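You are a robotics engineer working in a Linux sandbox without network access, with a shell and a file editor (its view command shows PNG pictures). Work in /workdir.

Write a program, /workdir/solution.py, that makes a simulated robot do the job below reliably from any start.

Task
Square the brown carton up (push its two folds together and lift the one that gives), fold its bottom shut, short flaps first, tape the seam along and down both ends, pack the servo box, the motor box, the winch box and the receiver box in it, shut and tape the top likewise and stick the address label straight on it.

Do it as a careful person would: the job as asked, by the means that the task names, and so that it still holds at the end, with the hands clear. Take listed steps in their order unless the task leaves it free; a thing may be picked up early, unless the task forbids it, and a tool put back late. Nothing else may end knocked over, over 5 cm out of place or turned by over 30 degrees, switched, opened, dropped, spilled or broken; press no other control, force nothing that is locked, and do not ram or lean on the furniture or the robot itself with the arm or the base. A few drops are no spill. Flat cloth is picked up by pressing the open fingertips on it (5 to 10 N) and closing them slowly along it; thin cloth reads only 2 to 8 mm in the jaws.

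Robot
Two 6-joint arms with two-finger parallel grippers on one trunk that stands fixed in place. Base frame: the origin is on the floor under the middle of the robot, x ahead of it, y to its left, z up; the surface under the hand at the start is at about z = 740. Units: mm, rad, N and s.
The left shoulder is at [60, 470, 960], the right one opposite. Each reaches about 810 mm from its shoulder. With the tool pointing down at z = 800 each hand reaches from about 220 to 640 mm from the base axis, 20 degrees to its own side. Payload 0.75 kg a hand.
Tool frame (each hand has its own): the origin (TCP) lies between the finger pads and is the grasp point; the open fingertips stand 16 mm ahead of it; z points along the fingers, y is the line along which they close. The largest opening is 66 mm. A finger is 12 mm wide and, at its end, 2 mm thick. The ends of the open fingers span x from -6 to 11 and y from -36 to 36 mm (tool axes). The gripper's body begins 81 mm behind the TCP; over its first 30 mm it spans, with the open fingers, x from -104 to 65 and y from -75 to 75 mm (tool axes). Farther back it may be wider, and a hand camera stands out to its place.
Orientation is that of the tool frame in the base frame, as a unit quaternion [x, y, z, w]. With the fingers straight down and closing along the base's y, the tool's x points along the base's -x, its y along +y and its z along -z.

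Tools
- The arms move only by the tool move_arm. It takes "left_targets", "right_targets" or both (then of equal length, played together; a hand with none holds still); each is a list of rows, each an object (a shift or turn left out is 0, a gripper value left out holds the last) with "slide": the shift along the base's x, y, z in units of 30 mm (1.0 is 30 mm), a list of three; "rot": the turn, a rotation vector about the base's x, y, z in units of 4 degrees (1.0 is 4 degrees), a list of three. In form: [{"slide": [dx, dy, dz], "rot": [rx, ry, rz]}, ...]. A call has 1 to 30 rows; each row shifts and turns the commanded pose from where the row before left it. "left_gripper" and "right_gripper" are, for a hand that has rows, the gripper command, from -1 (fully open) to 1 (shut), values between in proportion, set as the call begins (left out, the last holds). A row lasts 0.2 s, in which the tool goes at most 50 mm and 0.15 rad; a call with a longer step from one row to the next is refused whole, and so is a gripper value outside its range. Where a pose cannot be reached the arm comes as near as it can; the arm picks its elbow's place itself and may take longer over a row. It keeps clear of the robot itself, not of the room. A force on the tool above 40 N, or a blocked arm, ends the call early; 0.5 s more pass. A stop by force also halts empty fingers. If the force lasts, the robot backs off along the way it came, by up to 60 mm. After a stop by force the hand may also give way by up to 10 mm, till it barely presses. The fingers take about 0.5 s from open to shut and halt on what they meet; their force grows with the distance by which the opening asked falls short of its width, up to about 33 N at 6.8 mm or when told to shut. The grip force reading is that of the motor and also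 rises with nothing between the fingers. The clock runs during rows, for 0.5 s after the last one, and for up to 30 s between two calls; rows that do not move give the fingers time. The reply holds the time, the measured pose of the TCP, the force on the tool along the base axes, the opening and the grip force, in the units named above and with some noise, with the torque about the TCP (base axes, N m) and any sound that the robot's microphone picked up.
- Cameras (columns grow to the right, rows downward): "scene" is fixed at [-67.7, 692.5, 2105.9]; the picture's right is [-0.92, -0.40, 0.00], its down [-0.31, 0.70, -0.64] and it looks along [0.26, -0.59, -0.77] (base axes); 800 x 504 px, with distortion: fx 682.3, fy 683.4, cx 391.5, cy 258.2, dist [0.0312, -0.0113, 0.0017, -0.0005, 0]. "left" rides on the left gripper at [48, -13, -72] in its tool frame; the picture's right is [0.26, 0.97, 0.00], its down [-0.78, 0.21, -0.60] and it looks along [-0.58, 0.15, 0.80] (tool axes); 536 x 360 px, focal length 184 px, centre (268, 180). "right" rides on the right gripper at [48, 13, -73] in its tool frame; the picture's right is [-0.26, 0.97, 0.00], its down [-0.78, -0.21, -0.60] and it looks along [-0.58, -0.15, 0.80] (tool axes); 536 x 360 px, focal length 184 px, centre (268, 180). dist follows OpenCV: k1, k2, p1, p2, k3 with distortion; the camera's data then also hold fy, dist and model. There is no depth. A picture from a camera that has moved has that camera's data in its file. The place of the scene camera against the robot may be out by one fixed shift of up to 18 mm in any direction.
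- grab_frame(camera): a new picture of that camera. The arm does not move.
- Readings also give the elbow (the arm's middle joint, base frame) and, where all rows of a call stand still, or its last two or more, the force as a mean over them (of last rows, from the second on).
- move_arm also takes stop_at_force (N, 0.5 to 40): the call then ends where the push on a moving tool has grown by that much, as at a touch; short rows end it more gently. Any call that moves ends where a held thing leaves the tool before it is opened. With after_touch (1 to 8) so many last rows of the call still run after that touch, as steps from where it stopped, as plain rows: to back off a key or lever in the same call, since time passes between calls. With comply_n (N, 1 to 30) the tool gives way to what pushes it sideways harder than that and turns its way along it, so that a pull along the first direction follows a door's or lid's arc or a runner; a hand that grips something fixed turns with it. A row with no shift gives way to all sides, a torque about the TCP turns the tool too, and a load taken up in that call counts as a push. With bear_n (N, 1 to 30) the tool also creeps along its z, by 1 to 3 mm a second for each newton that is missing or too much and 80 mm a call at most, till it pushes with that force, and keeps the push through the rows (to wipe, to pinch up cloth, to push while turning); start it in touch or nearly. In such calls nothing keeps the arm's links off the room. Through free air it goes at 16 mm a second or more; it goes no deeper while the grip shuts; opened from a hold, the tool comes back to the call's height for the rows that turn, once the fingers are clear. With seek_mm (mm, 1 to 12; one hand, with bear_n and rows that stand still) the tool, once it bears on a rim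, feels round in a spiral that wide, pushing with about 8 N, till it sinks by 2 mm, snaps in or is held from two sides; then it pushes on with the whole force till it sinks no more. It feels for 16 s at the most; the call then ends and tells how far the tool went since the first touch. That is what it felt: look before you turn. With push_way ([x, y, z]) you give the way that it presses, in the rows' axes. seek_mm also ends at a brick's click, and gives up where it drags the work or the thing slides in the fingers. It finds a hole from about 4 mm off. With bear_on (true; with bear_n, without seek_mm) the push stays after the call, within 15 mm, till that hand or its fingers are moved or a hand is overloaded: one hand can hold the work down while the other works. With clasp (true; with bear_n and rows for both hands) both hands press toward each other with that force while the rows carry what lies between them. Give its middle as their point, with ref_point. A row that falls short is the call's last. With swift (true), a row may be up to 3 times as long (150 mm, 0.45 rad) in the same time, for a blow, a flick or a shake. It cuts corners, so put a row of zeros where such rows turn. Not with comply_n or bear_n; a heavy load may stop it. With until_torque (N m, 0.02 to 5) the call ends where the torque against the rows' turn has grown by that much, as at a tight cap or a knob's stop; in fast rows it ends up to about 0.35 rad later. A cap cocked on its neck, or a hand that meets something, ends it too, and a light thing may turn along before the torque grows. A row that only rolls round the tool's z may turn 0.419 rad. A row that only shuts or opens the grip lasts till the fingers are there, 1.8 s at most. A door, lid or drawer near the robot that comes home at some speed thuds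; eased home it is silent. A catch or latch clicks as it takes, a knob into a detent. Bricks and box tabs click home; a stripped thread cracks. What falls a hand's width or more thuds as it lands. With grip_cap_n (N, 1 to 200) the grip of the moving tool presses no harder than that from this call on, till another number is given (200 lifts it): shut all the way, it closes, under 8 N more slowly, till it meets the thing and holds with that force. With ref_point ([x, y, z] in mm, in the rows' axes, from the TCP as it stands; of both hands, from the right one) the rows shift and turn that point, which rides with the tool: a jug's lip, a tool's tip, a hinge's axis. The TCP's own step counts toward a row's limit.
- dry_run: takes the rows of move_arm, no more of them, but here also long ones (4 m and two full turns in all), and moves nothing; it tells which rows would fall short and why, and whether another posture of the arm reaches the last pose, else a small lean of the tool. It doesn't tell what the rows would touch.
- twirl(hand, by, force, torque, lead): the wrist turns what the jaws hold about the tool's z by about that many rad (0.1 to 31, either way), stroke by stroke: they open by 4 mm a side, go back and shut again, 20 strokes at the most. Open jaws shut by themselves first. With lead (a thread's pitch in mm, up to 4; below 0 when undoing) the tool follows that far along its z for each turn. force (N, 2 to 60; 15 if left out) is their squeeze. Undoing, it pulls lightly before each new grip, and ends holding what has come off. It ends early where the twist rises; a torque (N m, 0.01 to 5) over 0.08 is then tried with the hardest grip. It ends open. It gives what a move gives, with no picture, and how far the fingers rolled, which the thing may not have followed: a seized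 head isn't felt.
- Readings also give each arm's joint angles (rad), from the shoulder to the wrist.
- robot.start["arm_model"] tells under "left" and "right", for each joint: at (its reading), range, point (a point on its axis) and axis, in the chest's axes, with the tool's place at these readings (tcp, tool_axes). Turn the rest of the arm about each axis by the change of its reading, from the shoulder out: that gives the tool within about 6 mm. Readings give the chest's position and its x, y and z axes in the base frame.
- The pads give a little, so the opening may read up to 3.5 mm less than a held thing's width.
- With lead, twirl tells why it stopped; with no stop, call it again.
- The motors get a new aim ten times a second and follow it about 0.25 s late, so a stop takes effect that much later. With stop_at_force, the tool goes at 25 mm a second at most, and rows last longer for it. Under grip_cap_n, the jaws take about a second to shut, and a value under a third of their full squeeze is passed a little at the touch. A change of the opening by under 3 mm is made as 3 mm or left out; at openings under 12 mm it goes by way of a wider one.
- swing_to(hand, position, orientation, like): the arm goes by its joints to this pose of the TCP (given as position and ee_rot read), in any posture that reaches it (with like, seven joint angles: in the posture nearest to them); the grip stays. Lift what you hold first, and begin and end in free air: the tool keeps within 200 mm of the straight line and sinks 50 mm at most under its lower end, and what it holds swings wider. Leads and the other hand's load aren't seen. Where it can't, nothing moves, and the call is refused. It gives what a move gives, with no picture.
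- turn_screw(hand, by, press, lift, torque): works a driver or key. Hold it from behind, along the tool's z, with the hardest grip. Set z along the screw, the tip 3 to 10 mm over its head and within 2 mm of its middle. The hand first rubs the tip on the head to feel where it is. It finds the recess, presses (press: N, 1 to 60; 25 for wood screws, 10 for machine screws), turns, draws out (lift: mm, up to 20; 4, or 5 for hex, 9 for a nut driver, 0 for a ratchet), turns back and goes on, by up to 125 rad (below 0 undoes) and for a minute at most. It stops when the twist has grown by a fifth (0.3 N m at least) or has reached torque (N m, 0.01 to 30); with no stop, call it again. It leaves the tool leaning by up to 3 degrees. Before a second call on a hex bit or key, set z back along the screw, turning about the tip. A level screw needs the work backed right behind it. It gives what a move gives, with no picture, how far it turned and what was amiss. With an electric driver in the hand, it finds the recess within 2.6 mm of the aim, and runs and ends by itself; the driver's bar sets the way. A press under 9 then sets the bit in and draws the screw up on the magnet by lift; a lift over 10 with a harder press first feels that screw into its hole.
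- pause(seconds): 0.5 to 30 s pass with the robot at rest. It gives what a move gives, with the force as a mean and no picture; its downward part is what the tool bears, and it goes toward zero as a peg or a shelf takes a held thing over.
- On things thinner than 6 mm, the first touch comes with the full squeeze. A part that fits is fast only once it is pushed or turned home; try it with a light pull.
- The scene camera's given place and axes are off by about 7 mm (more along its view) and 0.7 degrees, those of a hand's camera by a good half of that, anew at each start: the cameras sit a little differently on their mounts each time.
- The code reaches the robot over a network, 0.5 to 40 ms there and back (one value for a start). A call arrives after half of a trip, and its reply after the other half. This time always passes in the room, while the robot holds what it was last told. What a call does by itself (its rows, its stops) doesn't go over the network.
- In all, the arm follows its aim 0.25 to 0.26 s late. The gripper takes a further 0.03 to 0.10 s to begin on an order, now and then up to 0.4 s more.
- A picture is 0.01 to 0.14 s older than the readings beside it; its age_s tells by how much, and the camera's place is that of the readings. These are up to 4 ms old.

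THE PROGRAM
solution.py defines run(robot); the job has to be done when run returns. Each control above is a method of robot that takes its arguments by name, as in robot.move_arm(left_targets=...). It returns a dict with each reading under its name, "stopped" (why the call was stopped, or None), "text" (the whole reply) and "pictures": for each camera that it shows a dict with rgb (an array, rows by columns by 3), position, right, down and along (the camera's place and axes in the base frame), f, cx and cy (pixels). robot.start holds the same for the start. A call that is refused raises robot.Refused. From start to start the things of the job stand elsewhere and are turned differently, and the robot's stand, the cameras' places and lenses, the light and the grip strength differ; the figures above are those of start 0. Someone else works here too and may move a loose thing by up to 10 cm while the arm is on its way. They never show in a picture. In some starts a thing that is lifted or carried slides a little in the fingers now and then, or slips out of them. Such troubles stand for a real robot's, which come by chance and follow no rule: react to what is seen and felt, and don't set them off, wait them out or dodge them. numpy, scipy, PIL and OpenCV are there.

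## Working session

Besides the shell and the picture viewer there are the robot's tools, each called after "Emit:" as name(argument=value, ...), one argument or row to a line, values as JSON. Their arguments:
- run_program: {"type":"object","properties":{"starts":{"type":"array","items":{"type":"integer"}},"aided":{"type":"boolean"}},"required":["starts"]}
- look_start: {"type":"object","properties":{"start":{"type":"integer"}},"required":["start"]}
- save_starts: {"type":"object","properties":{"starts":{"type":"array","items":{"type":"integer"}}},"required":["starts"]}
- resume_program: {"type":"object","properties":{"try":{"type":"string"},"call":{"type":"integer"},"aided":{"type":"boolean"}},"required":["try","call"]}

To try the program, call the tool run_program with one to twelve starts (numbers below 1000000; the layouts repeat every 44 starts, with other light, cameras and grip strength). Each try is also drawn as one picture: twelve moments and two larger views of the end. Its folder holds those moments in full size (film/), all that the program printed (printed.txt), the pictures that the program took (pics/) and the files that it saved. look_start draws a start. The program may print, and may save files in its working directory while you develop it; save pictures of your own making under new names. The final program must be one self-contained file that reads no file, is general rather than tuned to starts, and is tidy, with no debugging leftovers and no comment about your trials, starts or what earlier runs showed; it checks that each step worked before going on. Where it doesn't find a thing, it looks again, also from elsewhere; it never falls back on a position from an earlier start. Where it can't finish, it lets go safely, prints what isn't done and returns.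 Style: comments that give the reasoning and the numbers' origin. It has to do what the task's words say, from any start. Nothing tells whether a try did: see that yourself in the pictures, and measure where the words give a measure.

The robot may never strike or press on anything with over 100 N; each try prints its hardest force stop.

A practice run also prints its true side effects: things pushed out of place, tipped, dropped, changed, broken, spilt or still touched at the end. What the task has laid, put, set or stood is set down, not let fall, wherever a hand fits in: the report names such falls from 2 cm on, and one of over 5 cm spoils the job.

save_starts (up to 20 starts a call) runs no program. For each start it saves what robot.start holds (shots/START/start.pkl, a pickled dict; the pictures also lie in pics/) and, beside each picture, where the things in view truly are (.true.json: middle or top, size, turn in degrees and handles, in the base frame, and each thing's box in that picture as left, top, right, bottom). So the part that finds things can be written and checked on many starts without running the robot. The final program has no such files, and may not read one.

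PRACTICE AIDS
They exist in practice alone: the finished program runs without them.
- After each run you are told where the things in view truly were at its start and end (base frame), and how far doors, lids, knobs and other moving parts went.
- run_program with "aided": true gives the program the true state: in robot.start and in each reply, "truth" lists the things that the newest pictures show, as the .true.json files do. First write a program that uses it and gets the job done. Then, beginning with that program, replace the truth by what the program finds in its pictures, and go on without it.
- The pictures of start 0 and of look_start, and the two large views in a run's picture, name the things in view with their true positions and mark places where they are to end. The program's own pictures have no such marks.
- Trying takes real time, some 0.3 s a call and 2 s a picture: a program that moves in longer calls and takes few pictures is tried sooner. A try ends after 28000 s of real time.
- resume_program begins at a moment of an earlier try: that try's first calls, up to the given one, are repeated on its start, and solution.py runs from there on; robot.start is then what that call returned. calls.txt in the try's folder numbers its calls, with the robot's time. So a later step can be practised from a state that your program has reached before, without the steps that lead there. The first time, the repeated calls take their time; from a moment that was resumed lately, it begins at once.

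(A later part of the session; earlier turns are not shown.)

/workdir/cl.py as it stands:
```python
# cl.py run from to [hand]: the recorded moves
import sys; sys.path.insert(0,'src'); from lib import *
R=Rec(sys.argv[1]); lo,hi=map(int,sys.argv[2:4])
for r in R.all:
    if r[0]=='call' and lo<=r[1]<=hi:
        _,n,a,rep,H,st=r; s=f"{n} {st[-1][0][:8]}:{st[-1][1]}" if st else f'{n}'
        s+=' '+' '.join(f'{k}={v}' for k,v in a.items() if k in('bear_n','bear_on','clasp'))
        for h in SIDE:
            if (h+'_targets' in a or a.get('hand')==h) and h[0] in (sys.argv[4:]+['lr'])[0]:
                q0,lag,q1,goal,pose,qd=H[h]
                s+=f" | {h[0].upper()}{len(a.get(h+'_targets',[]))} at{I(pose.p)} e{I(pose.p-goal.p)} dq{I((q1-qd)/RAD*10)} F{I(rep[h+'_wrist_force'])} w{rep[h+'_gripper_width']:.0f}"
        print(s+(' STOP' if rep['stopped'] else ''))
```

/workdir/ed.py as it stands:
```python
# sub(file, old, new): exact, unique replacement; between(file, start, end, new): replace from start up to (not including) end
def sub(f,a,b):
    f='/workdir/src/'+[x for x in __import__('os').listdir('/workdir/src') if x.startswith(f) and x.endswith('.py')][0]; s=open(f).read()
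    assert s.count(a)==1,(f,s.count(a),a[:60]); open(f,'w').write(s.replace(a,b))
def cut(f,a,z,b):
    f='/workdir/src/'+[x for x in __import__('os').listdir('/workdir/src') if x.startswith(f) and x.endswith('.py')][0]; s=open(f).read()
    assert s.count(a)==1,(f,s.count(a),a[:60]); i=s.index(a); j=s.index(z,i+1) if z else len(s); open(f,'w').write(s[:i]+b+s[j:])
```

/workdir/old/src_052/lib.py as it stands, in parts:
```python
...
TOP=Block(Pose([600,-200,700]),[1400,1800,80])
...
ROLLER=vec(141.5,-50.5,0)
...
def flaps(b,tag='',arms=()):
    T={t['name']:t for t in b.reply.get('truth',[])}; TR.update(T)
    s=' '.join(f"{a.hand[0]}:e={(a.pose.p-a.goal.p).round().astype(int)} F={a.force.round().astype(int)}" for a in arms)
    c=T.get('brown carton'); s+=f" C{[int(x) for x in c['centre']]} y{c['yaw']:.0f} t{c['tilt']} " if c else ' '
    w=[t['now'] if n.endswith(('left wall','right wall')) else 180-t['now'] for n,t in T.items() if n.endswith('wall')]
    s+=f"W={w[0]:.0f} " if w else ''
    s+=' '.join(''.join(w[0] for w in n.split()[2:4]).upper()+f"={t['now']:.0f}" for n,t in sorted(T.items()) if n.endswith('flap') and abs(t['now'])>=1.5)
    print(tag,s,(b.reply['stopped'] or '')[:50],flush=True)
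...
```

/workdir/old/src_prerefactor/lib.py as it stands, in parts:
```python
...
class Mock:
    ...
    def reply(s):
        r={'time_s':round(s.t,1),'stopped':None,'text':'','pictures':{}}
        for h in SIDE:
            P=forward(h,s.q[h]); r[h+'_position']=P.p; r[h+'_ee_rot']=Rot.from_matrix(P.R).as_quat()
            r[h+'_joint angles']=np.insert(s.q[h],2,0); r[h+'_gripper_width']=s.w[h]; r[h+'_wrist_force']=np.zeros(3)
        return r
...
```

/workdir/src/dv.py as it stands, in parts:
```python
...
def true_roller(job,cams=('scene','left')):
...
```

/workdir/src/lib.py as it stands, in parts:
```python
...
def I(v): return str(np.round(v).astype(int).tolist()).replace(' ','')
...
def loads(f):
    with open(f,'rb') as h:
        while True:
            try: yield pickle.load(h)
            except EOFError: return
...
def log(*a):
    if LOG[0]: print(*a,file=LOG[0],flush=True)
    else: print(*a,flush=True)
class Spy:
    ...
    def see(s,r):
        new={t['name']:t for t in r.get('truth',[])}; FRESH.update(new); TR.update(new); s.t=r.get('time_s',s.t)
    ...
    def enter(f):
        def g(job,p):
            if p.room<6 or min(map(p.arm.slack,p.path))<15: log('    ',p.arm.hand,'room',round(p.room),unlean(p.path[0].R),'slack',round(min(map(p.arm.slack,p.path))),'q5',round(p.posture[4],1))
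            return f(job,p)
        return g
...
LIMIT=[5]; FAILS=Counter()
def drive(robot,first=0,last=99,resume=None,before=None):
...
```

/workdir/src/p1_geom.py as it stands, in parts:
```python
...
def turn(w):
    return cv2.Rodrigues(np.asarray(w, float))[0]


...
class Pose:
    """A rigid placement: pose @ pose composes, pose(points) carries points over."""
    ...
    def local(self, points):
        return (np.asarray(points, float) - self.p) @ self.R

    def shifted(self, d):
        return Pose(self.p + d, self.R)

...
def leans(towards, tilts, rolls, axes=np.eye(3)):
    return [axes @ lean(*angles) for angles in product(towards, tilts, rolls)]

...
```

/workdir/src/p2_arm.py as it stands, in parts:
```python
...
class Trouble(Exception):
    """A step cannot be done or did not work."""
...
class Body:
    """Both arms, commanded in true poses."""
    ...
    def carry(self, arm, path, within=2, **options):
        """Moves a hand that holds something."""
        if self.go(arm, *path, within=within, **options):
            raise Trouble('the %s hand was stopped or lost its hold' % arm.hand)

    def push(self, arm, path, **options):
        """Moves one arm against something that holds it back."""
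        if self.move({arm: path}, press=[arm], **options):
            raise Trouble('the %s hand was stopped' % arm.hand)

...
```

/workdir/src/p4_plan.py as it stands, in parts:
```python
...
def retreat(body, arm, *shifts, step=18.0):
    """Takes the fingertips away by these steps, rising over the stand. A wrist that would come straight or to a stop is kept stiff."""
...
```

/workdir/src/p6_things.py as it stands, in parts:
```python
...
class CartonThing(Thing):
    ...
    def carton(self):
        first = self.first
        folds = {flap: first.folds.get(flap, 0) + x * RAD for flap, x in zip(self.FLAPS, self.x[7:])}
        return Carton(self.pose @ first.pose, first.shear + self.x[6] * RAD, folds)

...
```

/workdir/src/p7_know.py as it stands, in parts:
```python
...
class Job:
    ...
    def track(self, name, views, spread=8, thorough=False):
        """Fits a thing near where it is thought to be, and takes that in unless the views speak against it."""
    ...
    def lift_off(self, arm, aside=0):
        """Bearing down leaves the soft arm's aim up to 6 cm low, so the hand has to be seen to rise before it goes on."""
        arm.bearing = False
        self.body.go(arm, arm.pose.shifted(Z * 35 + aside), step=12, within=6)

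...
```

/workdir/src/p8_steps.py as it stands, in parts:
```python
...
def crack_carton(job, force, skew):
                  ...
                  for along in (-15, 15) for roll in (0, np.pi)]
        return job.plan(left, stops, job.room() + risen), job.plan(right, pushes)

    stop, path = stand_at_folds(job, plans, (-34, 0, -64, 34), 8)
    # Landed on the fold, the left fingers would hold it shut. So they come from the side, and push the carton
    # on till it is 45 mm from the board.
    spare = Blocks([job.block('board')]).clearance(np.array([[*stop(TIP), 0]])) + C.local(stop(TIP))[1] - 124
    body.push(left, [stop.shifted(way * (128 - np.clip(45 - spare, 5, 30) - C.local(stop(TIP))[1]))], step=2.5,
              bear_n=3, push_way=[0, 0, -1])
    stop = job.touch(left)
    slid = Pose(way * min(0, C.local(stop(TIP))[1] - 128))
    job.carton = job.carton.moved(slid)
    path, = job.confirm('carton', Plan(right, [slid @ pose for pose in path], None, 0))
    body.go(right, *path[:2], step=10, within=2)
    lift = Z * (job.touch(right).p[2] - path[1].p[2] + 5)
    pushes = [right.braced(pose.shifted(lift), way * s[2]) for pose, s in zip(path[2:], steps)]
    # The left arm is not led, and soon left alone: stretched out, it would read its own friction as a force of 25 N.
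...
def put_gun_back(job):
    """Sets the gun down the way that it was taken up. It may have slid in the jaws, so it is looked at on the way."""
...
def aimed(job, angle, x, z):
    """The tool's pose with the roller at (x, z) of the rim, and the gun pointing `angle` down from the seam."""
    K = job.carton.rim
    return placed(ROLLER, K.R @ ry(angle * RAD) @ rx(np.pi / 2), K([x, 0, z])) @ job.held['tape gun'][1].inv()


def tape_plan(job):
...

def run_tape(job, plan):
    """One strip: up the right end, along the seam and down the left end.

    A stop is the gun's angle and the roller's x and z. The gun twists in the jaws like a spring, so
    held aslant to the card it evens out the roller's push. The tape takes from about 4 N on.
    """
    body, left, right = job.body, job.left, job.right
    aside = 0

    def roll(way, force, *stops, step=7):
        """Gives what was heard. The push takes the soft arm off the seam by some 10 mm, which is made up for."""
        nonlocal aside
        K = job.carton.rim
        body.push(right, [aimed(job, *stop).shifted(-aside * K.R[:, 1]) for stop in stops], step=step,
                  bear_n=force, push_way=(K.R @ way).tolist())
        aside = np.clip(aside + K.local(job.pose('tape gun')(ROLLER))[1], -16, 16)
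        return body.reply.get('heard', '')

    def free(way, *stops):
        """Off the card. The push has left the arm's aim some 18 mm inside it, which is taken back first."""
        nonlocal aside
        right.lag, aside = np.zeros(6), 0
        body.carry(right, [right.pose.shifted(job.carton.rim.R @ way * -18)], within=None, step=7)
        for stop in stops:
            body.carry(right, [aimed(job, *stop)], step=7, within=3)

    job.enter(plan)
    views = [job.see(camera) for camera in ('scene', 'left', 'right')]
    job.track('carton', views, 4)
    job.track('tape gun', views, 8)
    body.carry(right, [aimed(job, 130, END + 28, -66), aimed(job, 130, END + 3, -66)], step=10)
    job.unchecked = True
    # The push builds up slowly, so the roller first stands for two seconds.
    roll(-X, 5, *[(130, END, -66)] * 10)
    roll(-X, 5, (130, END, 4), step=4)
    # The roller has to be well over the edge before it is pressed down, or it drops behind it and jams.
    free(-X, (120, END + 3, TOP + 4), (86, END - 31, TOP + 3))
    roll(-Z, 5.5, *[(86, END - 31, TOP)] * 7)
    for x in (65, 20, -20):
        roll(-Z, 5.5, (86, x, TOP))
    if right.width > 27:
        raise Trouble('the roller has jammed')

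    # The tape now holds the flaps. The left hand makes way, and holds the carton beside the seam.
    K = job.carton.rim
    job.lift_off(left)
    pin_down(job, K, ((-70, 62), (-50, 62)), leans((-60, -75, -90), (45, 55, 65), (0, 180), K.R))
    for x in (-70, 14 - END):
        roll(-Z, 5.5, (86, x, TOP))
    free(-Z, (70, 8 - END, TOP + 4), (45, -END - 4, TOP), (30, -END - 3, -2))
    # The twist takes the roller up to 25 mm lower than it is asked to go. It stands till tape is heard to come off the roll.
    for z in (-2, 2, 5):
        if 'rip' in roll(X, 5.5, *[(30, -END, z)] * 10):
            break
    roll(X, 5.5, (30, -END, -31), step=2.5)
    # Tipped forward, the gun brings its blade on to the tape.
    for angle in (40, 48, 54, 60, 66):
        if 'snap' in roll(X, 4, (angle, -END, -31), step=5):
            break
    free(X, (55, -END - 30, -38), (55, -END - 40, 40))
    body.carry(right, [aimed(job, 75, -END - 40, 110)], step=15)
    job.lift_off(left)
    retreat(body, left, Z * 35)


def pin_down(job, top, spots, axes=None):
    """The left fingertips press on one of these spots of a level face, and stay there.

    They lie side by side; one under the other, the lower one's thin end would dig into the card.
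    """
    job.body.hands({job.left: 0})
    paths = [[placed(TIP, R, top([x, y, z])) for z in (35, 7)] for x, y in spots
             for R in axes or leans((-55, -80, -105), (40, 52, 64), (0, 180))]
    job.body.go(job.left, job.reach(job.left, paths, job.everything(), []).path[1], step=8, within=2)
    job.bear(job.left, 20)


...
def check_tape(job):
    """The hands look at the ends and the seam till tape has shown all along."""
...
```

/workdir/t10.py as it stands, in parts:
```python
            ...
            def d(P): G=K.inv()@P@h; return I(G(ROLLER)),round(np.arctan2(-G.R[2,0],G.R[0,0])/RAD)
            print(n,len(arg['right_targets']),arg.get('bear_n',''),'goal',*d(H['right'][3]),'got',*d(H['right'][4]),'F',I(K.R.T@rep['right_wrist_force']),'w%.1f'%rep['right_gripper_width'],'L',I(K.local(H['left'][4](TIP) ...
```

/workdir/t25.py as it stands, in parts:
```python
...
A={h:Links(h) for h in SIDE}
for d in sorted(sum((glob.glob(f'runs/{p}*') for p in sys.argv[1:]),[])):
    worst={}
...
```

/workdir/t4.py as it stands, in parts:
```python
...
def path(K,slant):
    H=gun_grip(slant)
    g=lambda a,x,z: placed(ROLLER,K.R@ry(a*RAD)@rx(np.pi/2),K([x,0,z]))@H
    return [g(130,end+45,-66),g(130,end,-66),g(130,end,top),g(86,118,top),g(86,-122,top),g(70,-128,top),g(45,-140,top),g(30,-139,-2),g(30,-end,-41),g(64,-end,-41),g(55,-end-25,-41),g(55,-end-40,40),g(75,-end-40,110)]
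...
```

View /workdir/v/a.png

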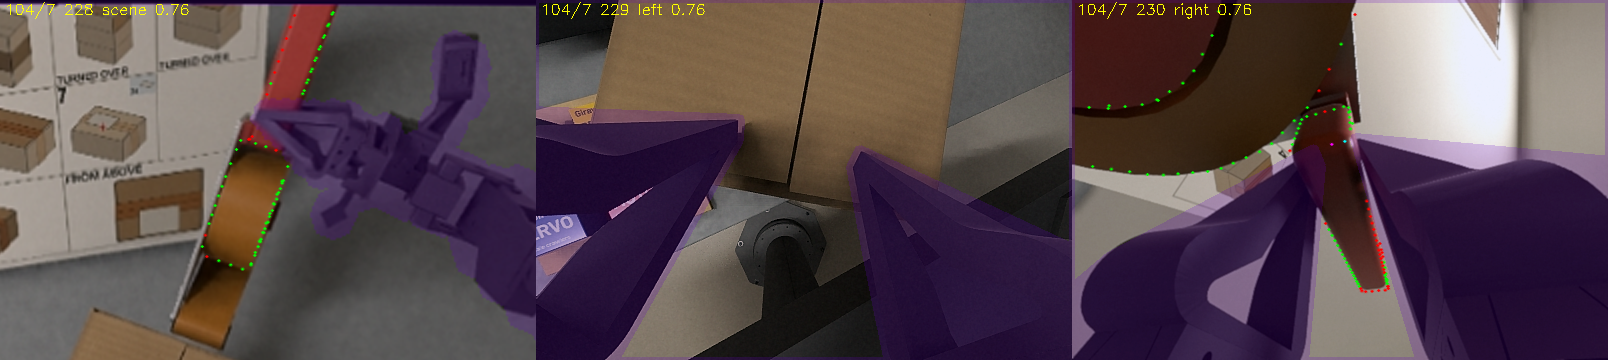

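```bash
cd /workdir && cat src/dv.py; ls old/scripts | head -50; grep -n "true_roller" -r old/*.py *.py 2>/dev/null | head
```

```text
# drawing helpers for development
def draw(view,things,sought=None,scale=2,width=1.5,crop=None,tag=''):
    rgb=view.image@np.linalg.inv(CHANNELS).T; im=np.clip(rgb*120,0,255)[:,:,::-1].astype('u1').copy()
    im[view.clear==0]=im[view.clear==0]*0.8+vec(40,0,20)
    im=cv2.resize(im,None,fx=scale,fy=scale,interpolation=cv2.INTER_CUBIC)
    e=Edges(view,things,sought or things,5); miss,trust=e.match(np.zeros(len(e.at)),width)
    for a,t,pl in zip(e.at,trust,e.plain):
        c=((255,255,0) if pl else (0,255,0)) if t>.25 else ((255,0,255) if pl else (0,0,255))
        cv2.circle(im,tuple((((a+.5)*scale-.5)*16).astype(int)),14,c,-1,cv2.LINE_AA,4)
    if crop:
        m=(np.median(e.at,0) if len(e.at) else view.centre)*scale; H,W=im.shape[:2]
        x=int(np.clip(m[0]-crop[0]/2,0,max(0,W-crop[0]))); y=int(np.clip(m[1]-crop[1]/2,0,max(0,H-crop[1]))); im=im[y:y+crop[1],x:x+crop[0]].copy()
    cv2.putText(im,str(tag),(4,14),0,.5,(0,255,255)); return im
def sheet(ims,cols,out='v/a.png'):
    H=max(m.shape[0] for m in ims);W=max(m.shape[1] for m in ims); O=np.zeros(((len(ims)+cols-1)//cols*H,cols*W,3),'u1')
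    for i,m in enumerate(ims): O[i//cols*H:i//cols*H+m.shape[0],i%cols*W:i%cols*W+m.shape[1]]=m
    cv2.imwrite(out if out.startswith('/') else '/workdir/'+out,O)
def restore_at(robot,run,n):
    """the job as of the last track before call n, with the arms as they stand now"""
    rs=list(loads(rundir(run)+'/rec.pkl')); r=[r for r in rs if r[0] in('track','ck') and r[1]<=n][-1]; job=pickle.loads(r[5] if r[0]=='track' else r[3])
    for x in rs:
        if x[0]=='shot' and x[1]<=n: TR.update(x[5])
    job.body.robot=None; job.body.take(robot.start); job.body.robot=Spy(robot,n); job.body.job=job
    for a in job.body.arms: a.lag=np.zeros(6); a.goal=a.pose
    LOG[0]=open('log.txt','w'); REC[0]=open('rec.pkl','wb'); instrument(); return job
def true_roller(job,cams=('scene','left')):
    FRESH.clear()
    for c in cams: job.see(c)
    t=FRESH.get('red tape gun'); c=tfit(FRESH); G=job.carton.rim.inv()@job.pose('tape gun')
    s=f'believed {I(G(ROLLER))} {np.arctan2(-G.R[2,0],G.R[0,0])/RAD:.0f}'
    if t:
        K=c.rim if c else job.carton.rim.shifted(-job.gauge); m,h=K.local(t['centre']),K.local(t['handles'][0]); d=m-h; a=np.arctan2(-d[2],d[0])+np.arctan2(17.6,94)
        x=vec(np.cos(a),0,-np.sin(a)); y=vec(np.sin(a),0,np.cos(a)); s+=f' true {I(m+141.5*x-50.5*y)} {a/RAD:.0f} side {d[1]:.0f} tilt {t["tilt"]}'+(f' carton {I(job.carton.rim.local(K.p+job.gauge))} {-job.carton.swing_to(c.yaw)/RAD:.0f}' if c else '')
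    log(job.body.robot.n,s)
cal1.py
cal2.py
k1.py
k10.py
k11.py
k2.py
k3.py
k4.py
k5.py
k6.py
k7.py
k8.py
k9.py
m1.py
m10.py
m11.py
m12.py
m13.py
m2.py
m3.py
m4.py
m5.py
m6.py
m7.py
m8.py
m9.py
m9b.py
```

```bash
cd /workdir && cat >> src/dv.py <<'E'
def watch_roller(job,pics=False):
    """logs the true roller after each move of run_tape"""
    f=Body.take
    def g(b,reply):
        f(b,reply); st=[x.name for x in traceback.extract_stack()]
        if 'run_tape' in st and 'travel' not in st and 'right_targets' in b.robot.args and 'tape gun' in job.held:
            log('   w%.1f'%job.right.width,'F',I(job.carton.rim.R.T@reply['right_wrist_force']),'line',[x.lineno for x in traceback.extract_stack() if x.name=='run_tape']); true_roller(job,('scene','right'))
    Body.take=g
E
cat > solution.py <<'F'
import sys; sys.path.insert(0,'/workdir/src')
from lib import *
import lib
def run(robot):
    def before(job):
        watch_roller(job); lib.run_tape(job,tape_plan(job))
    LIMIT[0]=1; drive(robot,0,0,resume=('104/7',223),before=before)
F
```

```text
(no output)
```

Emit:
resume_program(
  try="104_start7",
  call=223,
  aided=true,
)

```text
start 7: the program ran to its end; ended at 530 s after 167 calls; force stops 0; side effects: none; picture: runs/106_start7/film.png
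truly, at the start (base frame, mm): brown carton middle [442.0, -161.0, 742.0], turned -93.0 degrees; servo box middle [386.0, 157.0, 765.0], turned -91.0 degrees; brown carton inside top [397.0, -158.0, 828.0], turned -93.0 degrees; motor box middle [383.0, 57.0, 769.0], turned -91.0 degrees; winch box middle [479.0, 154.0, 767.0], turned -91.0 degrees; receiver box middle [477.0, 55.0, 761.0], turned -91.0 degrees; address label middle [630.0, 86.0, 815.0], turned -91.0 degrees; brown carton front bottom flap middle [348.0, -155.0, 742.0], turned to 0.0 degrees (shut 90.0, open 0.0); brown carton back bottom flap middle [338.0, -325.0, 752.0], turned to 0.0 degrees (shut 90.0, open 0.0); brown carton left bottom flap middle [354.0, -121.0, 749.0], turned to 0.0 degrees (shut 90.0, open 0.0); brown carton back wall middle [431.0, -331.0, 752.0], turned to 178.0 degrees (shut 90.0, open 0.0); brown carton left wall middle [444.0, -126.0, 749.0], turned to 2.0 degrees (shut 90.0, open 0.0); goods board middle [431.0, 106.0, 744.0], turned -91.0 degrees; brown carton front top flap middle [535.0, -167.0, 742.0], turned to 0.0 degrees (shut 90.0, open 0.0); brown carton left top flap middle [534.0, -131.0, 749.0], turned to 0.0 degrees (shut 90.0, open 0.0); brown carton back top flap middle [525.0, -336.0, 752.0], turned to 0.0 degrees (shut 90.0, open 0.0)
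truly, at the end (base frame, mm): brown carton middle [397.0, -229.0, 876.0], turned -30.0 degrees; servo box middle [386.0, 157.0, 765.0], turned -91.0 degrees; brown carton inside top [441.0, -154.0, 921.0], turned -30.0 degrees; motor box middle [383.0, 57.0, 769.0], turned -91.0 degrees; winch box middle [480.0, 155.0, 767.0], turned -91.0 degrees; receiver box middle [479.0, 63.0, 761.0], turned -91.0 degrees; address label middle [630.0, 86.0, 815.0], turned -91.0 degrees; brown carton front bottom flap middle [419.0, -191.0, 927.0], turned to 90.2 degrees (shut 90.0, open 0.0); red tape gun middle [542.0, -557.0, 769.0], turned 4.0 degrees; brown carton right bottom flap middle [511.0, -194.0, 923.0], turned to 90.0 degrees (shut 90.0, open 0.0); brown carton front top flap middle [397.0, -228.0, 783.0], turned to 0.5 degrees (shut 90.0, open 0.0); brown carton right wall middle [548.0, -216.0, 876.0], turned to 88.6 degrees (shut 90.0, open 0.0); brown carton left bottom flap middle [374.0, -116.0, 923.0], turned to 90.0 degrees (shut 90.0, open 0.0); brown carton back bottom flap middle [467.0, -118.0, 927.0], turned to 90.3 degrees (shut 90.0, open 0.0)
truly, parts that move: brown carton front bottom flap turns from 90 (shut) to 0 (open) degrees: 0 at the start, -0.8 to 90.3 on the way, 90.2 at the end; brown carton back bottom flap turns from 90 (shut) to 0 (open) degrees: 0 at the start, -16 to 90.3 on the way, 90.3 at the end; brown carton left bottom flap turns from 90 (shut) to 0 (open) degrees: 0 at the start, -40.5 to 99 on the way, 90 at the end; brown carton back wall turns from 90 (shut) to 0 (open) degrees: 178 at the start, 45 to 178 on the way, 91.4 at the end; brown carton left wall turns from 90 (shut) to 0 (open) degrees: 2 at the start, 2 to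 135 on the way, 88.6 at the end; brown carton front top flap turns from 90 (shut) to 0 (open) degrees: 0 at the start, -2.5 to 7.1 on the way, 0.5 at the end; brown carton left top flap turns from 90 (shut) to 0 (open) degrees: 0 at the start, 0 to 0 on the way, 0 at the end; brown carton back top flap turns from 90 (shut) to 0 (open) degrees: 0 at the start, -1 to 4 on the way, 0.2 at the end
DONE
```

```bash
cd /workdir && cat runs/106_start7/log.txt | awk '/^   w/{printf "%s ", $0; next} {print}' | cut -c1-170
```

```text
223 t371 run_tape 
  231 track carton slr 198/78%/1.9 b[426,-149,876] y56 W88 fb81 lb88 bb87 rb86 | err[0,2,-1] y-0 W-0 fb=90
  231 track gun slr 177/76%/2.1 [683,-324,936] y145 held[46,-18,-4][-1,5,0] | err[3,-1,1] y-1
   w21.8 F [14,9,-11] line [572] 234 believed [140,-1,-66] 130 true [136,-1,-70] 130 side -1 tilt 89 carton [1,-2,1] -0
   w22.6 F [17,7,-10] line [575] 237 believed [130,-2,-66] 129 true [136,-5,-81] 124 side -0 tilt 89 carton [1,-2,1] -0
   w24.7 F [13,6,-11] line [576] 240 believed [109,3,5] 127 true [136,1,-29] 115 side 1 tilt 90 carton [1,-2,1] -0
   >>241 heard: rip
   w24.4 F [-10,-7,-3] line [578] 243 believed [115,4,20] 129 true [137,3,-10] 118 side 2 tilt 91 carton [1,-2,1] -0
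   w22.1 F [0,1,-11] line [578] 246 believed [137,-1,15] 121 true [137,2,3] 119 side 2 tilt 90 carton [1,-2,1] -0
   w22.1 F [13,9,-7] line [578] 249 believed [141,0,16] 120 true [138,1,6] 118 side 1 tilt 91 carton [1,-2,1] -0
   >>250 heard: rip
   w21.8 F [10,8,-4] line [578] 252 believed [106,1,25] 86 true [104,3,16] 86 side 3 tilt 92 carton [2,-2,1] -0
   w21.8 F [8,7,1] line [578] 255 believed [105,2,23] 86 true [105,2,14] 85 side 2 tilt 92 carton [2,-2,1] -0
   w21.8 F [2,4,6] line [578] 258 believed [104,1,23] 86 true [102,1,14] 86 side 3 tilt 92 carton [2,-2,1] -0
   w21.8 F [-5,-5,2] line [578] 261 believed [103,1,23] 86 true [101,1,14] 86 side 3 tilt 92 carton [2,-2,1] -0
   w21.8 F [-5,-4,6] line [578] 264 believed [105,1,23] 86 true [103,2,14] 86 side 3 tilt 92 carton [2,-2,1] -0
   w21.6 F [0,-2,6] line [579] 267 believed [103,2,22] 87 true [99,1,14] 88 side 0 tilt 91 carton [2,-2,1] -0
   >>268 heard: rip
   w21.8 F [8,6,5] line [581] 270 believed [67,-1,22] 86 true [62,-3,14] 87 side -0 tilt 90 carton [2,-2,1] -0
   >>271 heard: rip
   w21.8 F [6,6,6] line [581] 273 believed [22,0,21] 86 true [17,-2,14] 86 side -1 tilt 90 carton [2,-2,1] -0
   >>274 heard: rip
   w21.8 F [7,7,7] line [581] 276 believed [-17,2,21] 86 true [-22,0,14] 86 side -1 tilt 90 carton [2,-2,1] -0
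   >>290 heard: rip
   w21.8 F [5,7,6] line [590] 292 believed [-64,2,22] 85 true [-67,-3,14] 86 side -2 tilt 90 carton [1,-1,1] -0
   >>293 heard: rip
   w22.1 F [1,1,2] line [590] 295 believed [-124,-4,14] 87 true [-132,-4,6] 89 side -2 tilt 89 carton [1,-1,1] -0
   w22.1 F [0,2,-13] line [591] 298 believed [-122,-10,15] 86 true [-132,-3,8] 88 side -5 tilt 87 carton [1,-1,1] -0
   w22.1 F [3,-9,-4] line [591] 301 believed [-127,-2,19] 70 true [-135,0,10] 72 side -1 tilt 90 carton [1,-1,1] -0
   w22.1 F [5,-9,-2] line [591] 304 believed [-143,0,14] 46 true [-143,2,4] 47 side -1 tilt 90 carton [1,0,1] -0
   w22.1 F [6,-8,-1] line [591] 307 believed [-141,-1,-3] 30 true [-141,2,-13] 32 side -1 tilt 90 carton [1,0,1] -0
   w24.7 F [-7,8,-8] line [594] 310 believed [-111,5,-10] 30 true [-136,7,-46] 42 side -1 tilt 90 carton [1,0,1] -0
   >>311 heard: snap
   w26.8 F [-12,10,-9] line [594] 313 believed [-95,3,7] 32 true [-135,1,-40] 50 side 0 tilt 92 carton [1,0,1] -0
   w28.1 F [-12,6,-4] line [594] 316 believed [-87,0,1] 31 true [-138,0,-53] 53 side 1 tilt 91 carton [2,0,1] -0
   w28.6 F [-13,2,7] line [596] 319 believed [-81,0,-22] 30 true [-146,2,-78] 52 side -1 tilt 91 carton [15,4,1] -4
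   w28.6 F [-12,3,-7] line [599] 322 believed [-85,-4,-27] 40 true [-160,1,-74] 63 side -2 tilt 91 carton [15,4,1] -4
   w28.6 F [-9,-1,-7] line [599] 325 believed [-85,-1,-25] 49 true [-164,2,-63] 70 side -2 tilt 91 carton [15,5,1] -4
   w28.6 F [-10,2,-4] line [599] 328 believed [-86,-1,-26] 55 true [-170,2,-56] 77 side -2 tilt 91 carton [15,5,1] -4
   w28.6 F [-9,1,-3] line [599] 331 believed [-84,-1,-25] 61 true [-171,2,-47] 83 side -1 tilt 90 carton [15,4,1] -4
   w28.6 F [-7,2,-2] line [599] 334 believed [-80,2,-23] 67 true [-170,4,-38] 89 side 0 tilt 91 carton [15,4,1] -4
   w28.1 F [-1,-7,-2] line [601] 337 believed [-87,-1,-24] 66 true [-170,3,-42] 86 side -2 tilt 90 carton [15,4,1] -4
   w24.7 F [5,-9,-1] line [601] 340 believed [-163,-3,-43] 55 true [-212,11,-71] 67 side -5 tilt 89 carton [15,4,1] -4
   w24.7 F [1,0,-12] line [601] 343 believed [-166,-1,-41] 55 true [-215,13,-67] 67 side -3 tilt 90 carton [15,4,1] -4
   w24.7 F [-1,2,-13] line [601] 346 believed [-178,1,38] 55 true [-226,15,11] 67 side -3 tilt 90 carton [15,4,1] -4
   w24.7 F [-6,9,-6] line [601] 349 believed [-180,1,41] 55 true [-227,14,13] 67 side -3 tilt 90 carton [15,4,1] -4
   w24.7 F [-1,6,-3] line [601] 352 believed [-177,-1,40] 55 true [-225,13,12] 68 side -3 tilt 90 carton [15,4,1] -4
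   w23.4 F [-3,1,-10] line [602] 355 believed [-177,1,112] 75 true [-211,12,96] 82 side -2 tilt 90 carton [15,4,1] -4
   w23.1 F [-4,12,-2] line [602] 358 believed [-176,2,114] 75 true [-210,11,98] 82 side -2 tilt 91 carton [15,4,1] -4
   w23.1 F [-2,11,-1] line [602] 361 believed [-175,0,110] 75 true [-211,10,94] 82 side -2 tilt 91 carton [15,4,1] -4
366 t483 put_gun_back
  368 track gun sr 132/64%/3.1! [288,-50,1297] y18 held[55,-13,-6][-1,7,6] | err[-2,-4,7] y-5
     right room 0 (75, 59, -87) slack 151 q5 -1.5
  375 track gun slr 132/63%/3.1! [530,-578,958] y-37 held[57,-13,-21][0,20,7] | err[1,-2,-2] y-3
     right room 0 (76, 61, -80) slack 150 q5 -1.6
DONE 4 min cpu 8
```

```bash
cd /workdir && cat > t29.py <<'E'
# each tape pass: believed penetration / jaw width (tenths over the start) / rips, for every pressed call
import sys,glob; sys.path.insert(0,'src'); from lib import *
for d in sorted(sum((glob.glob(f'runs/{p}*') for p in sys.argv[1:]),[])):
    calls=None
    for r in loads(d+'/rec.pkl'):
        if r[0]=='ck' and r[2]=='run_tape': calls=[]; n0=r[1]
        elif r[0]=='call' and calls is not None and 'right_targets' in r[2]: calls.append(r)
        elif r[0]=='ck' and calls is not None:
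            job=pickle.loads(r[3]); out=[]; last=None
            if 'tape gun' in job.held:
                K=job.carton.rim; h=job.held['tape gun'][1]; w0=calls[0][3]['right_gripper_width']
                for _,n,arg,rep,H,st in calls:
                    p=(K.inv()@H['right'][4]@h)(ROLLER); snd=rep.get('heard','') or ''; snd=''.join(x[0] for x in snd.replace(',',' ').split())
                    if 'bear_n' in arg:
                        w=K.R.T@arg['push_way']; k=int(w[0]<-.5)+2*int(w[0]>.5); pen=(TOP-p[2],END-p[0],p[0]+END)[k]
                        out.append(('| ' if k!=last else '')+f"{pen:.0f}/{(rep['right_gripper_width']-w0)*10:.0f}{snd}"); last=k
                    elif snd: out.append('('+snd+')')
                print(d[5:].replace('_start','/'),n0,job.carton.up[0],*out)
            calls=None
E
python t29.py 100 101 102 103 104 106
```

```text
100/14 249 b | 2/0 13/12rr (r) | -4/0 -5/0r -5/0r -5/0r -5/0r 7/0r | 6/6r 18/19r 22/22s
100/14 359 b | 1/0 13/12r (r) | -5/0 -5/0r -6/0r -5/0r -5/0rr -3/0r | 8/9 19/19r 23/22s
100/14 836 t | 0/0r 15/12rsrr | -1/0r -1/0r -2/0r -2/0r -1/0rr 12/0r | 8/6 14/15sr 23/19srs
100/14 941 t | 1/0r 15/15rsrr | -0/0r -1/0r -1/0r -1/0r -0/0rr 8/0r | 10/9r 20/19rsr 26/22rs
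100/17 277 b | -1/0 8/0r | -0/0sr -1/0r 0/0r -0/0r -0/0rr 5/0r | 14/8r 25/20r 30/24s
100/17 397 b | -1/0 8/4rr (r) | -2/0 -3/0r -4/0r -3/0r -4/0rr -2/0r | 12/8rr 23/20r 28/24s
100/17 878 t | -2/0r 6/4rsrr | -1/0r -1/0r -1/0r -0/0r -1/0r -1/0rr | 10/8r 19/16rsr 25/24rs
103/16 244 b | 4/0 16/11r (r) | -3/0r -4/0r -4/0r -4/0r -3/0rr -1/0r | 7/5r 14/12r 17/14s
103/19 269 b | 2/2 14/9r | -2/0r -3/0r -2/0r -2/0r -3/0rr 0/0r | 7/5r 18/17rr 24/19s
103/19 694 t | -2/0r 10/11rsrr | -0/0r -0/0r -1/0r -1/0r -2/0rr -1/0r | 10/7r 21/19r 28/24srs
103/2 246 b | -1/0 10/12rr (r) | -4/0 -4/0r -5/0r -5/0r -5/0r -5/0r | 6/3r 19/15r 23/19s
103/2 825 t | -0/0r 13/12rsrr | -1/0r -1/0r -2/0r -3/0r -2/0rr 2/0r | 8/9r 17/15rsr 25/25s
103/6 398 b | 1/0 12/6rr | -4/0r -4/0r -4/0r -3/0r -5/0rr -4/0r | 7/6rr 19/20r 25/23s
103/6 893 t (r) | -1/0 9/10rsrr | -2/0r -1/0r -1/0r -2/0r -1/0rr 7/0r | 11/6r 19/17r 27/23srs
104/1 249 b | 3/0 16/11r | -2/0r -3/0r -3/0r -3/0r -3/0rr -3/0r | 8/8r 17/19r 22/19s
104/4 247 b | 2/1 17/15r (r) | -5/0 -7/0r -6/0r -6/0r -6/0rr -0/1r | 5/7r 16/18r 20/20s
104/5 261 b | 0/0 11/11rr | -3/0r -3/0r -3/0r -3/0r -3/0rr -4/0r | 7/5rr 15/14r 20/17s
104/5 655 t | -1/0r 7/7rsrr | -0/0r 1/0r 0/0r 1/0r 0/0r -1/0rr | 4/1r 10/8rr 18/13 17/13s
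104/7 223 b | 5/8 27/29r (r) | 18/24r 35/55r 48/125 63/227 (r)
104/7 319 b | 6/6 26/24 (r) (r) | -7/0 -8/0r -7/0r -7/0r -5/0rr -1/0r | 27/37 41/55s 50/73 55/73 53/71 51/71 54/71 57/71 59/71
104/7 441 b
104/7 507 b
104/7 586 b | 5/6 24/24 (r) | -6/0 -7/0r -6/0r -6/0r -5/0rr -5/0r | 27/34 42/55s 51/71 60/68 57/68 54/68 56/68 61/68 63/68
104/7 718 b | 6/6 25/24 (r) (r) | -8/0 -7/0r -7/0r -6/0r -6/-2rr -6/-2r | 25/32 41/52s 49/68 63/71 58/71 59/71 60/71 64/71 66/71
106/7 223 b | 6/8 27/29 (r) (r) | -8/-2 -7/0r -7/0r -7/0r -7/0r 1/3r | 25/29 41/50s 49/63 55/68 51/68 51/68 50/68 52/68 56/68
```

```bash
cd /workdir && python lg.py 104/7 396 449 -a | cut -c1-150; python cl.py 104/7 441 449 r | cut -c1-200; grep -n "448\|513" runs/104_start7/calls.txt | head; python - <<'E'
import sys; sys.path.insert(0,'src'); from lib import *
for r in Rec('104/7').all:
    if r[0]=='call' and r[1] in (448,513): print(r[3]['text'][:900]); print([ (np.round(x['slide'],2).tolist(),np.round(x['rot'],2).tolist()) for x in r[2]['right_targets']])
E
```

```text
##### 104_start7
 396 sl 247/91%/1.6 b[441,-159,876] y59 W88 fb90 lb90 bb90 rb90 | err[-2,1,-1] y1 W-1
396 check_tape
 399 l 96/81%/1.9 b[443,-158,876] y59 W88 fb90 lb90 bb90 rb90 | err[0,2,-1] y1 W-1
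 401 l 121/98%/1.7 b[440,-159,876] y58 W88 fb90 lb90 bb90 rb90 | err[-2,1,-1] y0 W-1
 404 r 108/98%/1.9 b[441,-161,876] y58 W88 fb90 lb90 bb90 rb90 | err[-2,-1,-1] y1 W-0
 408 r 149/95%/1.7 b[443,-161,876] y58 W88 fb90 lb90 bb90 rb90 | err[0,-1,-1] y0 W-0
 410 l 85/99%/1.9 b[442,-160,876] y57 W88 fb90 lb90 bb90 rb90 | err[-1,0,-1] y-1 W-0
 412 r 94/99%/2.1 b[442,-161,876] y58 W88 fb90 lb90 bb90 rb90 | err[0,-1,-1] y0 W-0
 415 slr 277/92%/1.5 b[442,-161,876] y58 W88 fb90 lb90 bb90 rb90 | err[-1,0,-1] y0 W-0
415 hold_seam
 421 slr 307/95%/1.4 b[442,-160,876] y58 W88 fb90 lb90 bb90 rb90 | err[0,1,-1] y0 W0
 426 slr 269/96%/1.4 b[443,-165,876] y58 W88 fb90 lb90 bb90 rb90 | err[0,0,-1] y1 W-0
426 take_gun
     right room 0 (24, 13, -161) slack 124 q5 -0.7
 433 gun slr 213/86%/1.3 [536,-552,769] y6 | err[-1,1,0] y0
 441 gun slr 214/76%/2.2 [535,-559,944] y-20 held[47,-17,-4][0,6,1] | err[0,2,0] y-0
441 run_tape
 447 slr 176/92%/1.8 b[443,-167,876] y58 W88 fb90 lb90 bb90 rb90 | err[0,1,-1] y1 W-1
 447 gun slr 209/85%/1.9 [706,-329,936] y149 held[47,-18,-4][-1,6,1] | err[3,0,2] y1
>>448 stopped in row 5 (right hand): the force on the tool passed its limit at 40 N (the readings are L[-1,2,4] R[-14,0,-1]
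!!448 run_tape: Trouble('the right hand was stopped or lost its hold') line [569]
Once more, as the right hand was stopped or lost its hold.
449 put_gun_back
442 run_tape:565  | R22 at[722,-337,984] e[2,0,0] dq[0,-1,-7,-15,9,-5] F[-16,0,-1] w22
443 run_tape:565  | R1 at[722,-339,984] e[2,-1,0] dq[0,-1,0,1,9,-3] F[4,-1,-1] w22
444 run_tape:565  | R1 at[720,-337,983] e[0,0,0] dq[0,-1,1,-2,1,2] F[-6,2,-1] w22
448 run_tape:569  | R5 at[690,-317,941] e[5,-1,-43] dq[-3,49,-21,-12,-1,11] F[-14,0,-1] w22 STOP
449  | R8 at[694,-321,1048] e[4,-3,-12] dq[-2,13,-3,-1,3,-3] F[0,0,-10] w22
448:448 717.3 s move_arm
513:513 811.6 s move_arm
time_s: 717.3
left_position: [363.5, -120.8, 950.0]
left_ee_rot: [0.467, 0.811, -0.155, 0.315]
left_wrist_force: [-1.4, 1.6, 3.5]
left_ft_torque: [0.3, -0.07, 0.12]
left_gripper_width: 60.1
left_gripper_force: 0.1
left_joint angles: [1.126, 0.698, 0.0, 1.045, -0.15, 0.693, 0.161]
left_elbow: [163.0, 254.9, 1151.9]
right_position: [694.0, -334.8, 950.9]
right_ee_rot: [-0.062, 0.675, 0.537, 0.503]
right_wrist_force: [-14.2, 0.5, -0.7]
right_ft_torque: [0.12, -0.25, 0.17]
right_gripper_width: 21.8
right_gripper_force: 22.3
right_joint angles: [-0.042, 0.869, 0.0, 1.319, -1.112, -1.133, 1.548]
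right_elbow: [327.0, -481.1, 1107.8]
right joints allow a turn about the tool's z of: [1.396, -4.538]
chest position: [-0.1, -0.0, 959.8]
chest axes: [[1.0, 0.0, 0.0], [0.0, 1.0, 0.0], [0.0, 0.0, 1.0]]
stops so far: 1, the hardest at 40 N
stopped in row 5 (right hand): the force on the tool passed its 
[([-0.32, 0.25, 0.86], [0.06, -0.52, -0.03]), ([-0.21, 0.13, -0.02], [0.06, 0.04, -0.07]), ([-0.23, 0.14, -0.02], [0.0, 0.01, -0.02]), ([-0.23, 0.14, -0.02], [0.0, 0.01, -0.02]), ([-0.23, 0.14, -0.02], [0.0, 0.01, -0.02])]
time_s: 811.6
left_position: [367.4, -127.7, 950.2]
left_ee_rot: [0.468, 0.809, -0.158, 0.32]
left_wrist_force: [-3.5, 7.1, 0.5]
left_ft_torque: [0.1, -0.14, 0.04]
left_gripper_width: 60.1
left_gripper_force: 0.1
left_joint angles: [1.124, 0.724, 0.0, 1.0, -0.145, 0.696, 0.15]
left_elbow: [165.2, 250.0, 1145.1]
right_position: [711.5, -354.3, 951.1]
right_ee_rot: [-0.056, 0.668, 0.537, 0.512]
right_wrist_force: [-14.2, 1.3, -1.7]
right_ft_torque: [0.11, -0.3, 0.19]
right_gripper_width: 21.8
right_gripper_force: 20.8
right_joint angles: [-0.073, 0.927, 0.0, 1.213, -1.127, -1.136, 1.595]
right_elbow: [335.0, -489.9, 1092.9]
right joints allow a turn about the tool's z of: [1.396, -4.538]
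chest position: [-0.1, -0.0, 959.8]
chest axes: [[1.0, 0.0, 0.0], [0.0, 1.0, 0.0], [0.0, 0.0, 1.0]]
stops so far: 2, the hardest at 40 N
stopped in row 4 (right hand): the force on the tool passed its limi
[([-0.33, 0.21, 0.93], [0.03, -0.66, -0.12]), ([-0.23, 0.07, -0.03], [0.12, 0.01, -0.19]), ([-0.23, 0.14, -0.02], [0.0, 0.01, -0.02]), ([-0.23, 0.14, -0.02], [0.0, 0.01, -0.02]), ([-0.23, 0.14, -0.02], [0.0, 0.01, -0.02])]
```

```bash
cd /workdir && python - <<'E'
from ed import *
cut('p8','def run_tape(job, plan):','def pin_down(','''def run_tape(job, plan):
    """One strip: up the right end, along the seam and down the left end.

    A stop is the gun's angle and the roller's x and z. The gun twists in the jaws like a spring, so
    held aslant to the card it evens out the roller's push. The tape takes from about 4 N on.
    """
    body, left, right = job.body, job.left, job.right
    aside, twist, plain = 0, 0, right.width

    def twisted():
        """In degrees, by how far the handle has pried the jaws open."""
        return np.interp(right.width - plain, (0.3, 0.8, 2.9, 6.5), (0, 4, 12, 22))

    def hand(stop):
        pose, across = aimed(job, *stop), job.carton.rim.R[:, 1]
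        return Pose(pose.p - aside * across, turn(-twist * RAD * across) @ pose.R)

    def roll(way, force, *stops, step=7):
        """Gives what was heard. The push twists the gun, and takes the soft arm off the seam by some 10 mm; both are made up for."""
        nonlocal aside, twist
        K = job.carton.rim
        body.push(right, [hand(stop) for stop in stops], step=step, bear_n=force, push_way=(K.R @ way).tolist())
        aside, twist = np.clip(aside + K.local(job.pose('tape gun')(ROLLER))[1], -16, 16), way[0] * twisted()
        return body.reply.get('heard', '')

    def free(way, *stops):
        """Off the card. The push has left the arm's aim some 18 mm inside it, which is taken back first."""
        nonlocal aside, twist
        right.lag, aside = np.zeros(6), 0
        body.carry(right, [right.pose.shifted(job.carton.rim.R @ way * -18)], within=None, step=7)
        for stop in stops:
            twist = way[0] * twisted()
            body.carry(right, [hand(stop)], step=7, within=3)

    job.enter(plan)
    views = [job.see(camera) for camera in ('scene', 'left', 'right')]
    job.track('carton', views, 4)
    job.track('tape gun', views, 8)
    body.carry(right, [hand((130, END + 28, -66)), hand((130, END + 3, -66))], step=5)
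    job.unchecked = True
    # The push builds up slowly, so the roller first stands for two seconds.
    roll(-X, 5, *[(130, END, -66)] * 10)
    for z in (-40, -20, -4):
        roll(-X, 5, (126, END, z), step=3)
    soft = -twist
    # The roller has to be well over the edge before it is pressed down, or it drops behind it and jams.
    free(-X, (124, END + 8, TOP), (116, END + 3, TOP + 12), (86, END - 31, TOP + 8))
    roll(-Z, 5.5, *[(86, END - 31, TOP)] * 8)
    for x in (65, 20, -20):
        if twisted() > 8:
            raise Trouble('the roller has jammed')
        roll(-Z, 5.5, (86, x, TOP))

    # The tape now holds the flaps. The left hand makes way, and holds the carton beside the seam.
    K = job.carton.rim
    job.lift_off(left)
    pin_down(job, K, ((-70, 62), (-50, 62)), leans((-60, -75, -90), (45, 55, 65), (0, 180), K.R))
    for x in (-70, 14 - END):
        roll(-Z, 5.5, (86, x, TOP))
    free(-Z, (70, 8 - END, TOP + 4), (45, -END - 4, TOP), (33, -END - 3, -4))
    # The roller stands till tape is heard to come off the roll. The gun will twist about as much as it did at the other end.
    twist = 0.8 * soft
    for z in (-9, -6, -2):
        if 'rip' in roll(X, 5.5, *[(34, -END, z)] * 10):
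            break
    for z in (-28, -46):
        roll(X, 5.5, (36, -END, z), step=2.5)
    # Tipped forward, the gun brings its blade on to the tape.
    for angle in (48, 55, 62, 68):
        if 'snap' in roll(X, 4, (angle, -END, -50), step=5):
            break
    free(X, (60, -END - 30, -48), (60, -END - 40, 30))
    body.carry(right, [aimed(job, 75, -END - 40, 110)], step=15)
    job.lift_off(left)
    retreat(body, left, Z * 35)


''')
E
cat > solution.py <<'F'
import sys; sys.path.insert(0,'/workdir/src')
from lib import *
import lib
def run(robot):
    def before(job):
        watch_roller(job); lib.run_tape(job,tape_plan(job)); lib.put_gun_back(job); lib.check_tape(job); log('sealed',job.sealed)
    LIMIT[0]=1; drive(robot,0,0,resume=('104/7',223),before=before)
F
cat > wr.sh <<'E'
cat runs/$1*/log.txt | awk '/^   w[0-9]/{printf "%s ", $0; next} {print}' | sed 's/ side [-0-9]* tilt [0-9]*//; s/believed/b/; s/carton \[/c[/' | cut -c1-150
E
```

```text
(no output)
```

Emit:
resume_program(
  try="104_start7",
  call=223,
  aided=true,
)

```text
start 7: the program ran to its end; ended at 535 s after 180 calls; force stops 0; side effects: none; picture: runs/107_start7/film.png
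truly, at the start (base frame, mm): brown carton middle [442.0, -161.0, 742.0], turned -93.0 degrees; servo box middle [386.0, 157.0, 765.0], turned -91.0 degrees; brown carton inside top [397.0, -158.0, 828.0], turned -93.0 degrees; motor box middle [383.0, 57.0, 769.0], turned -91.0 degrees; winch box middle [479.0, 154.0, 767.0], turned -91.0 degrees; receiver box middle [477.0, 55.0, 761.0], turned -91.0 degrees; address label middle [630.0, 86.0, 815.0], turned -91.0 degrees; brown carton front bottom flap middle [348.0, -155.0, 742.0], turned to 0.0 degrees (shut 90.0, open 0.0); brown carton back bottom flap middle [338.0, -325.0, 752.0], turned to 0.0 degrees (shut 90.0, open 0.0); brown carton left bottom flap middle [354.0, -121.0, 749.0], turned to 0.0 degrees (shut 90.0, open 0.0); brown carton back wall middle [431.0, -331.0, 752.0], turned to 178.0 degrees (shut 90.0, open 0.0); brown carton left wall middle [444.0, -126.0, 749.0], turned to 2.0 degrees (shut 90.0, open 0.0); goods board middle [431.0, 106.0, 744.0], turned -91.0 degrees; brown carton front top flap middle [535.0, -167.0, 742.0], turned to 0.0 degrees (shut 90.0, open 0.0); brown carton left top flap middle [534.0, -131.0, 749.0], turned to 0.0 degrees (shut 90.0, open 0.0); brown carton back top flap middle [525.0, -336.0, 752.0], turned to 0.0 degrees (shut 90.0, open 0.0)
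truly, at the end (base frame, mm): brown carton middle [400.0, -230.0, 876.0], turned -30.0 degrees; servo box middle [386.0, 157.0, 765.0], turned -91.0 degrees; brown carton inside top [444.0, -155.0, 921.0], turned -30.0 degrees; motor box middle [383.0, 57.0, 769.0], turned -91.0 degrees; winch box middle [480.0, 155.0, 767.0], turned -91.0 degrees; receiver box middle [479.0, 63.0, 761.0], turned -91.0 degrees; address label middle [630.0, 86.0, 815.0], turned -91.0 degrees; brown carton front bottom flap middle [422.0, -193.0, 927.0], turned to 90.2 degrees (shut 90.0, open 0.0); red tape gun middle [544.0, -556.0, 769.0], turned 3.0 degrees; brown carton right bottom flap middle [514.0, -195.0, 923.0], turned to 90.0 degrees (shut 90.0, open 0.0); brown carton front top flap middle [401.0, -230.0, 783.0], turned to 0.6 degrees (shut 90.0, open 0.0); brown carton right wall middle [551.0, -217.0, 876.0], turned to 88.5 degrees (shut 90.0, open 0.0); brown carton left bottom flap middle [377.0, -118.0, 923.0], turned to 90.0 degrees (shut 90.0, open 0.0); brown carton back bottom flap middle [469.0, -120.0, 927.0], turned to 90.3 degrees (shut 90.0, open 0.0)
truly, parts that move: brown carton front bottom flap turns from 90 (shut) to 0 (open) degrees: 0 at the start, 0 to 90.3 on the way, 90.2 at the end; brown carton back bottom flap turns from 90 (shut) to 0 (open) degrees: 0 at the start, 0 to 90.3 on the way, 90.3 at the end; brown carton left bottom flap turns from 90 (shut) to 0 (open) degrees: 0 at the start, 0 to 90 on the way, 90 at the end; brown carton back wall turns from 90 (shut) to 0 (open) degrees: 178 at the start, 91.3 to 178 on the way, 91.5 at the end; brown carton left wall turns from 90 (shut) to 0 (open) degrees: 2 at the start, 2 to 88.7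 on the way, 88.5 at the end; brown carton front top flap turns from 90 (shut) to 0 (open) degrees: 0 at the start, 0 to 2 on the way, 0.6 at the end; brown carton left top flap turns from 90 (shut) to 0 (open) degrees: 0 at the start, 0 to 0 on the way, 0 at the end; brown carton back top flap turns from 90 (shut) to 0 (open) degrees: 0 at the start, 0 to 0.3 on the way, 0.3 at the end
DONE
```

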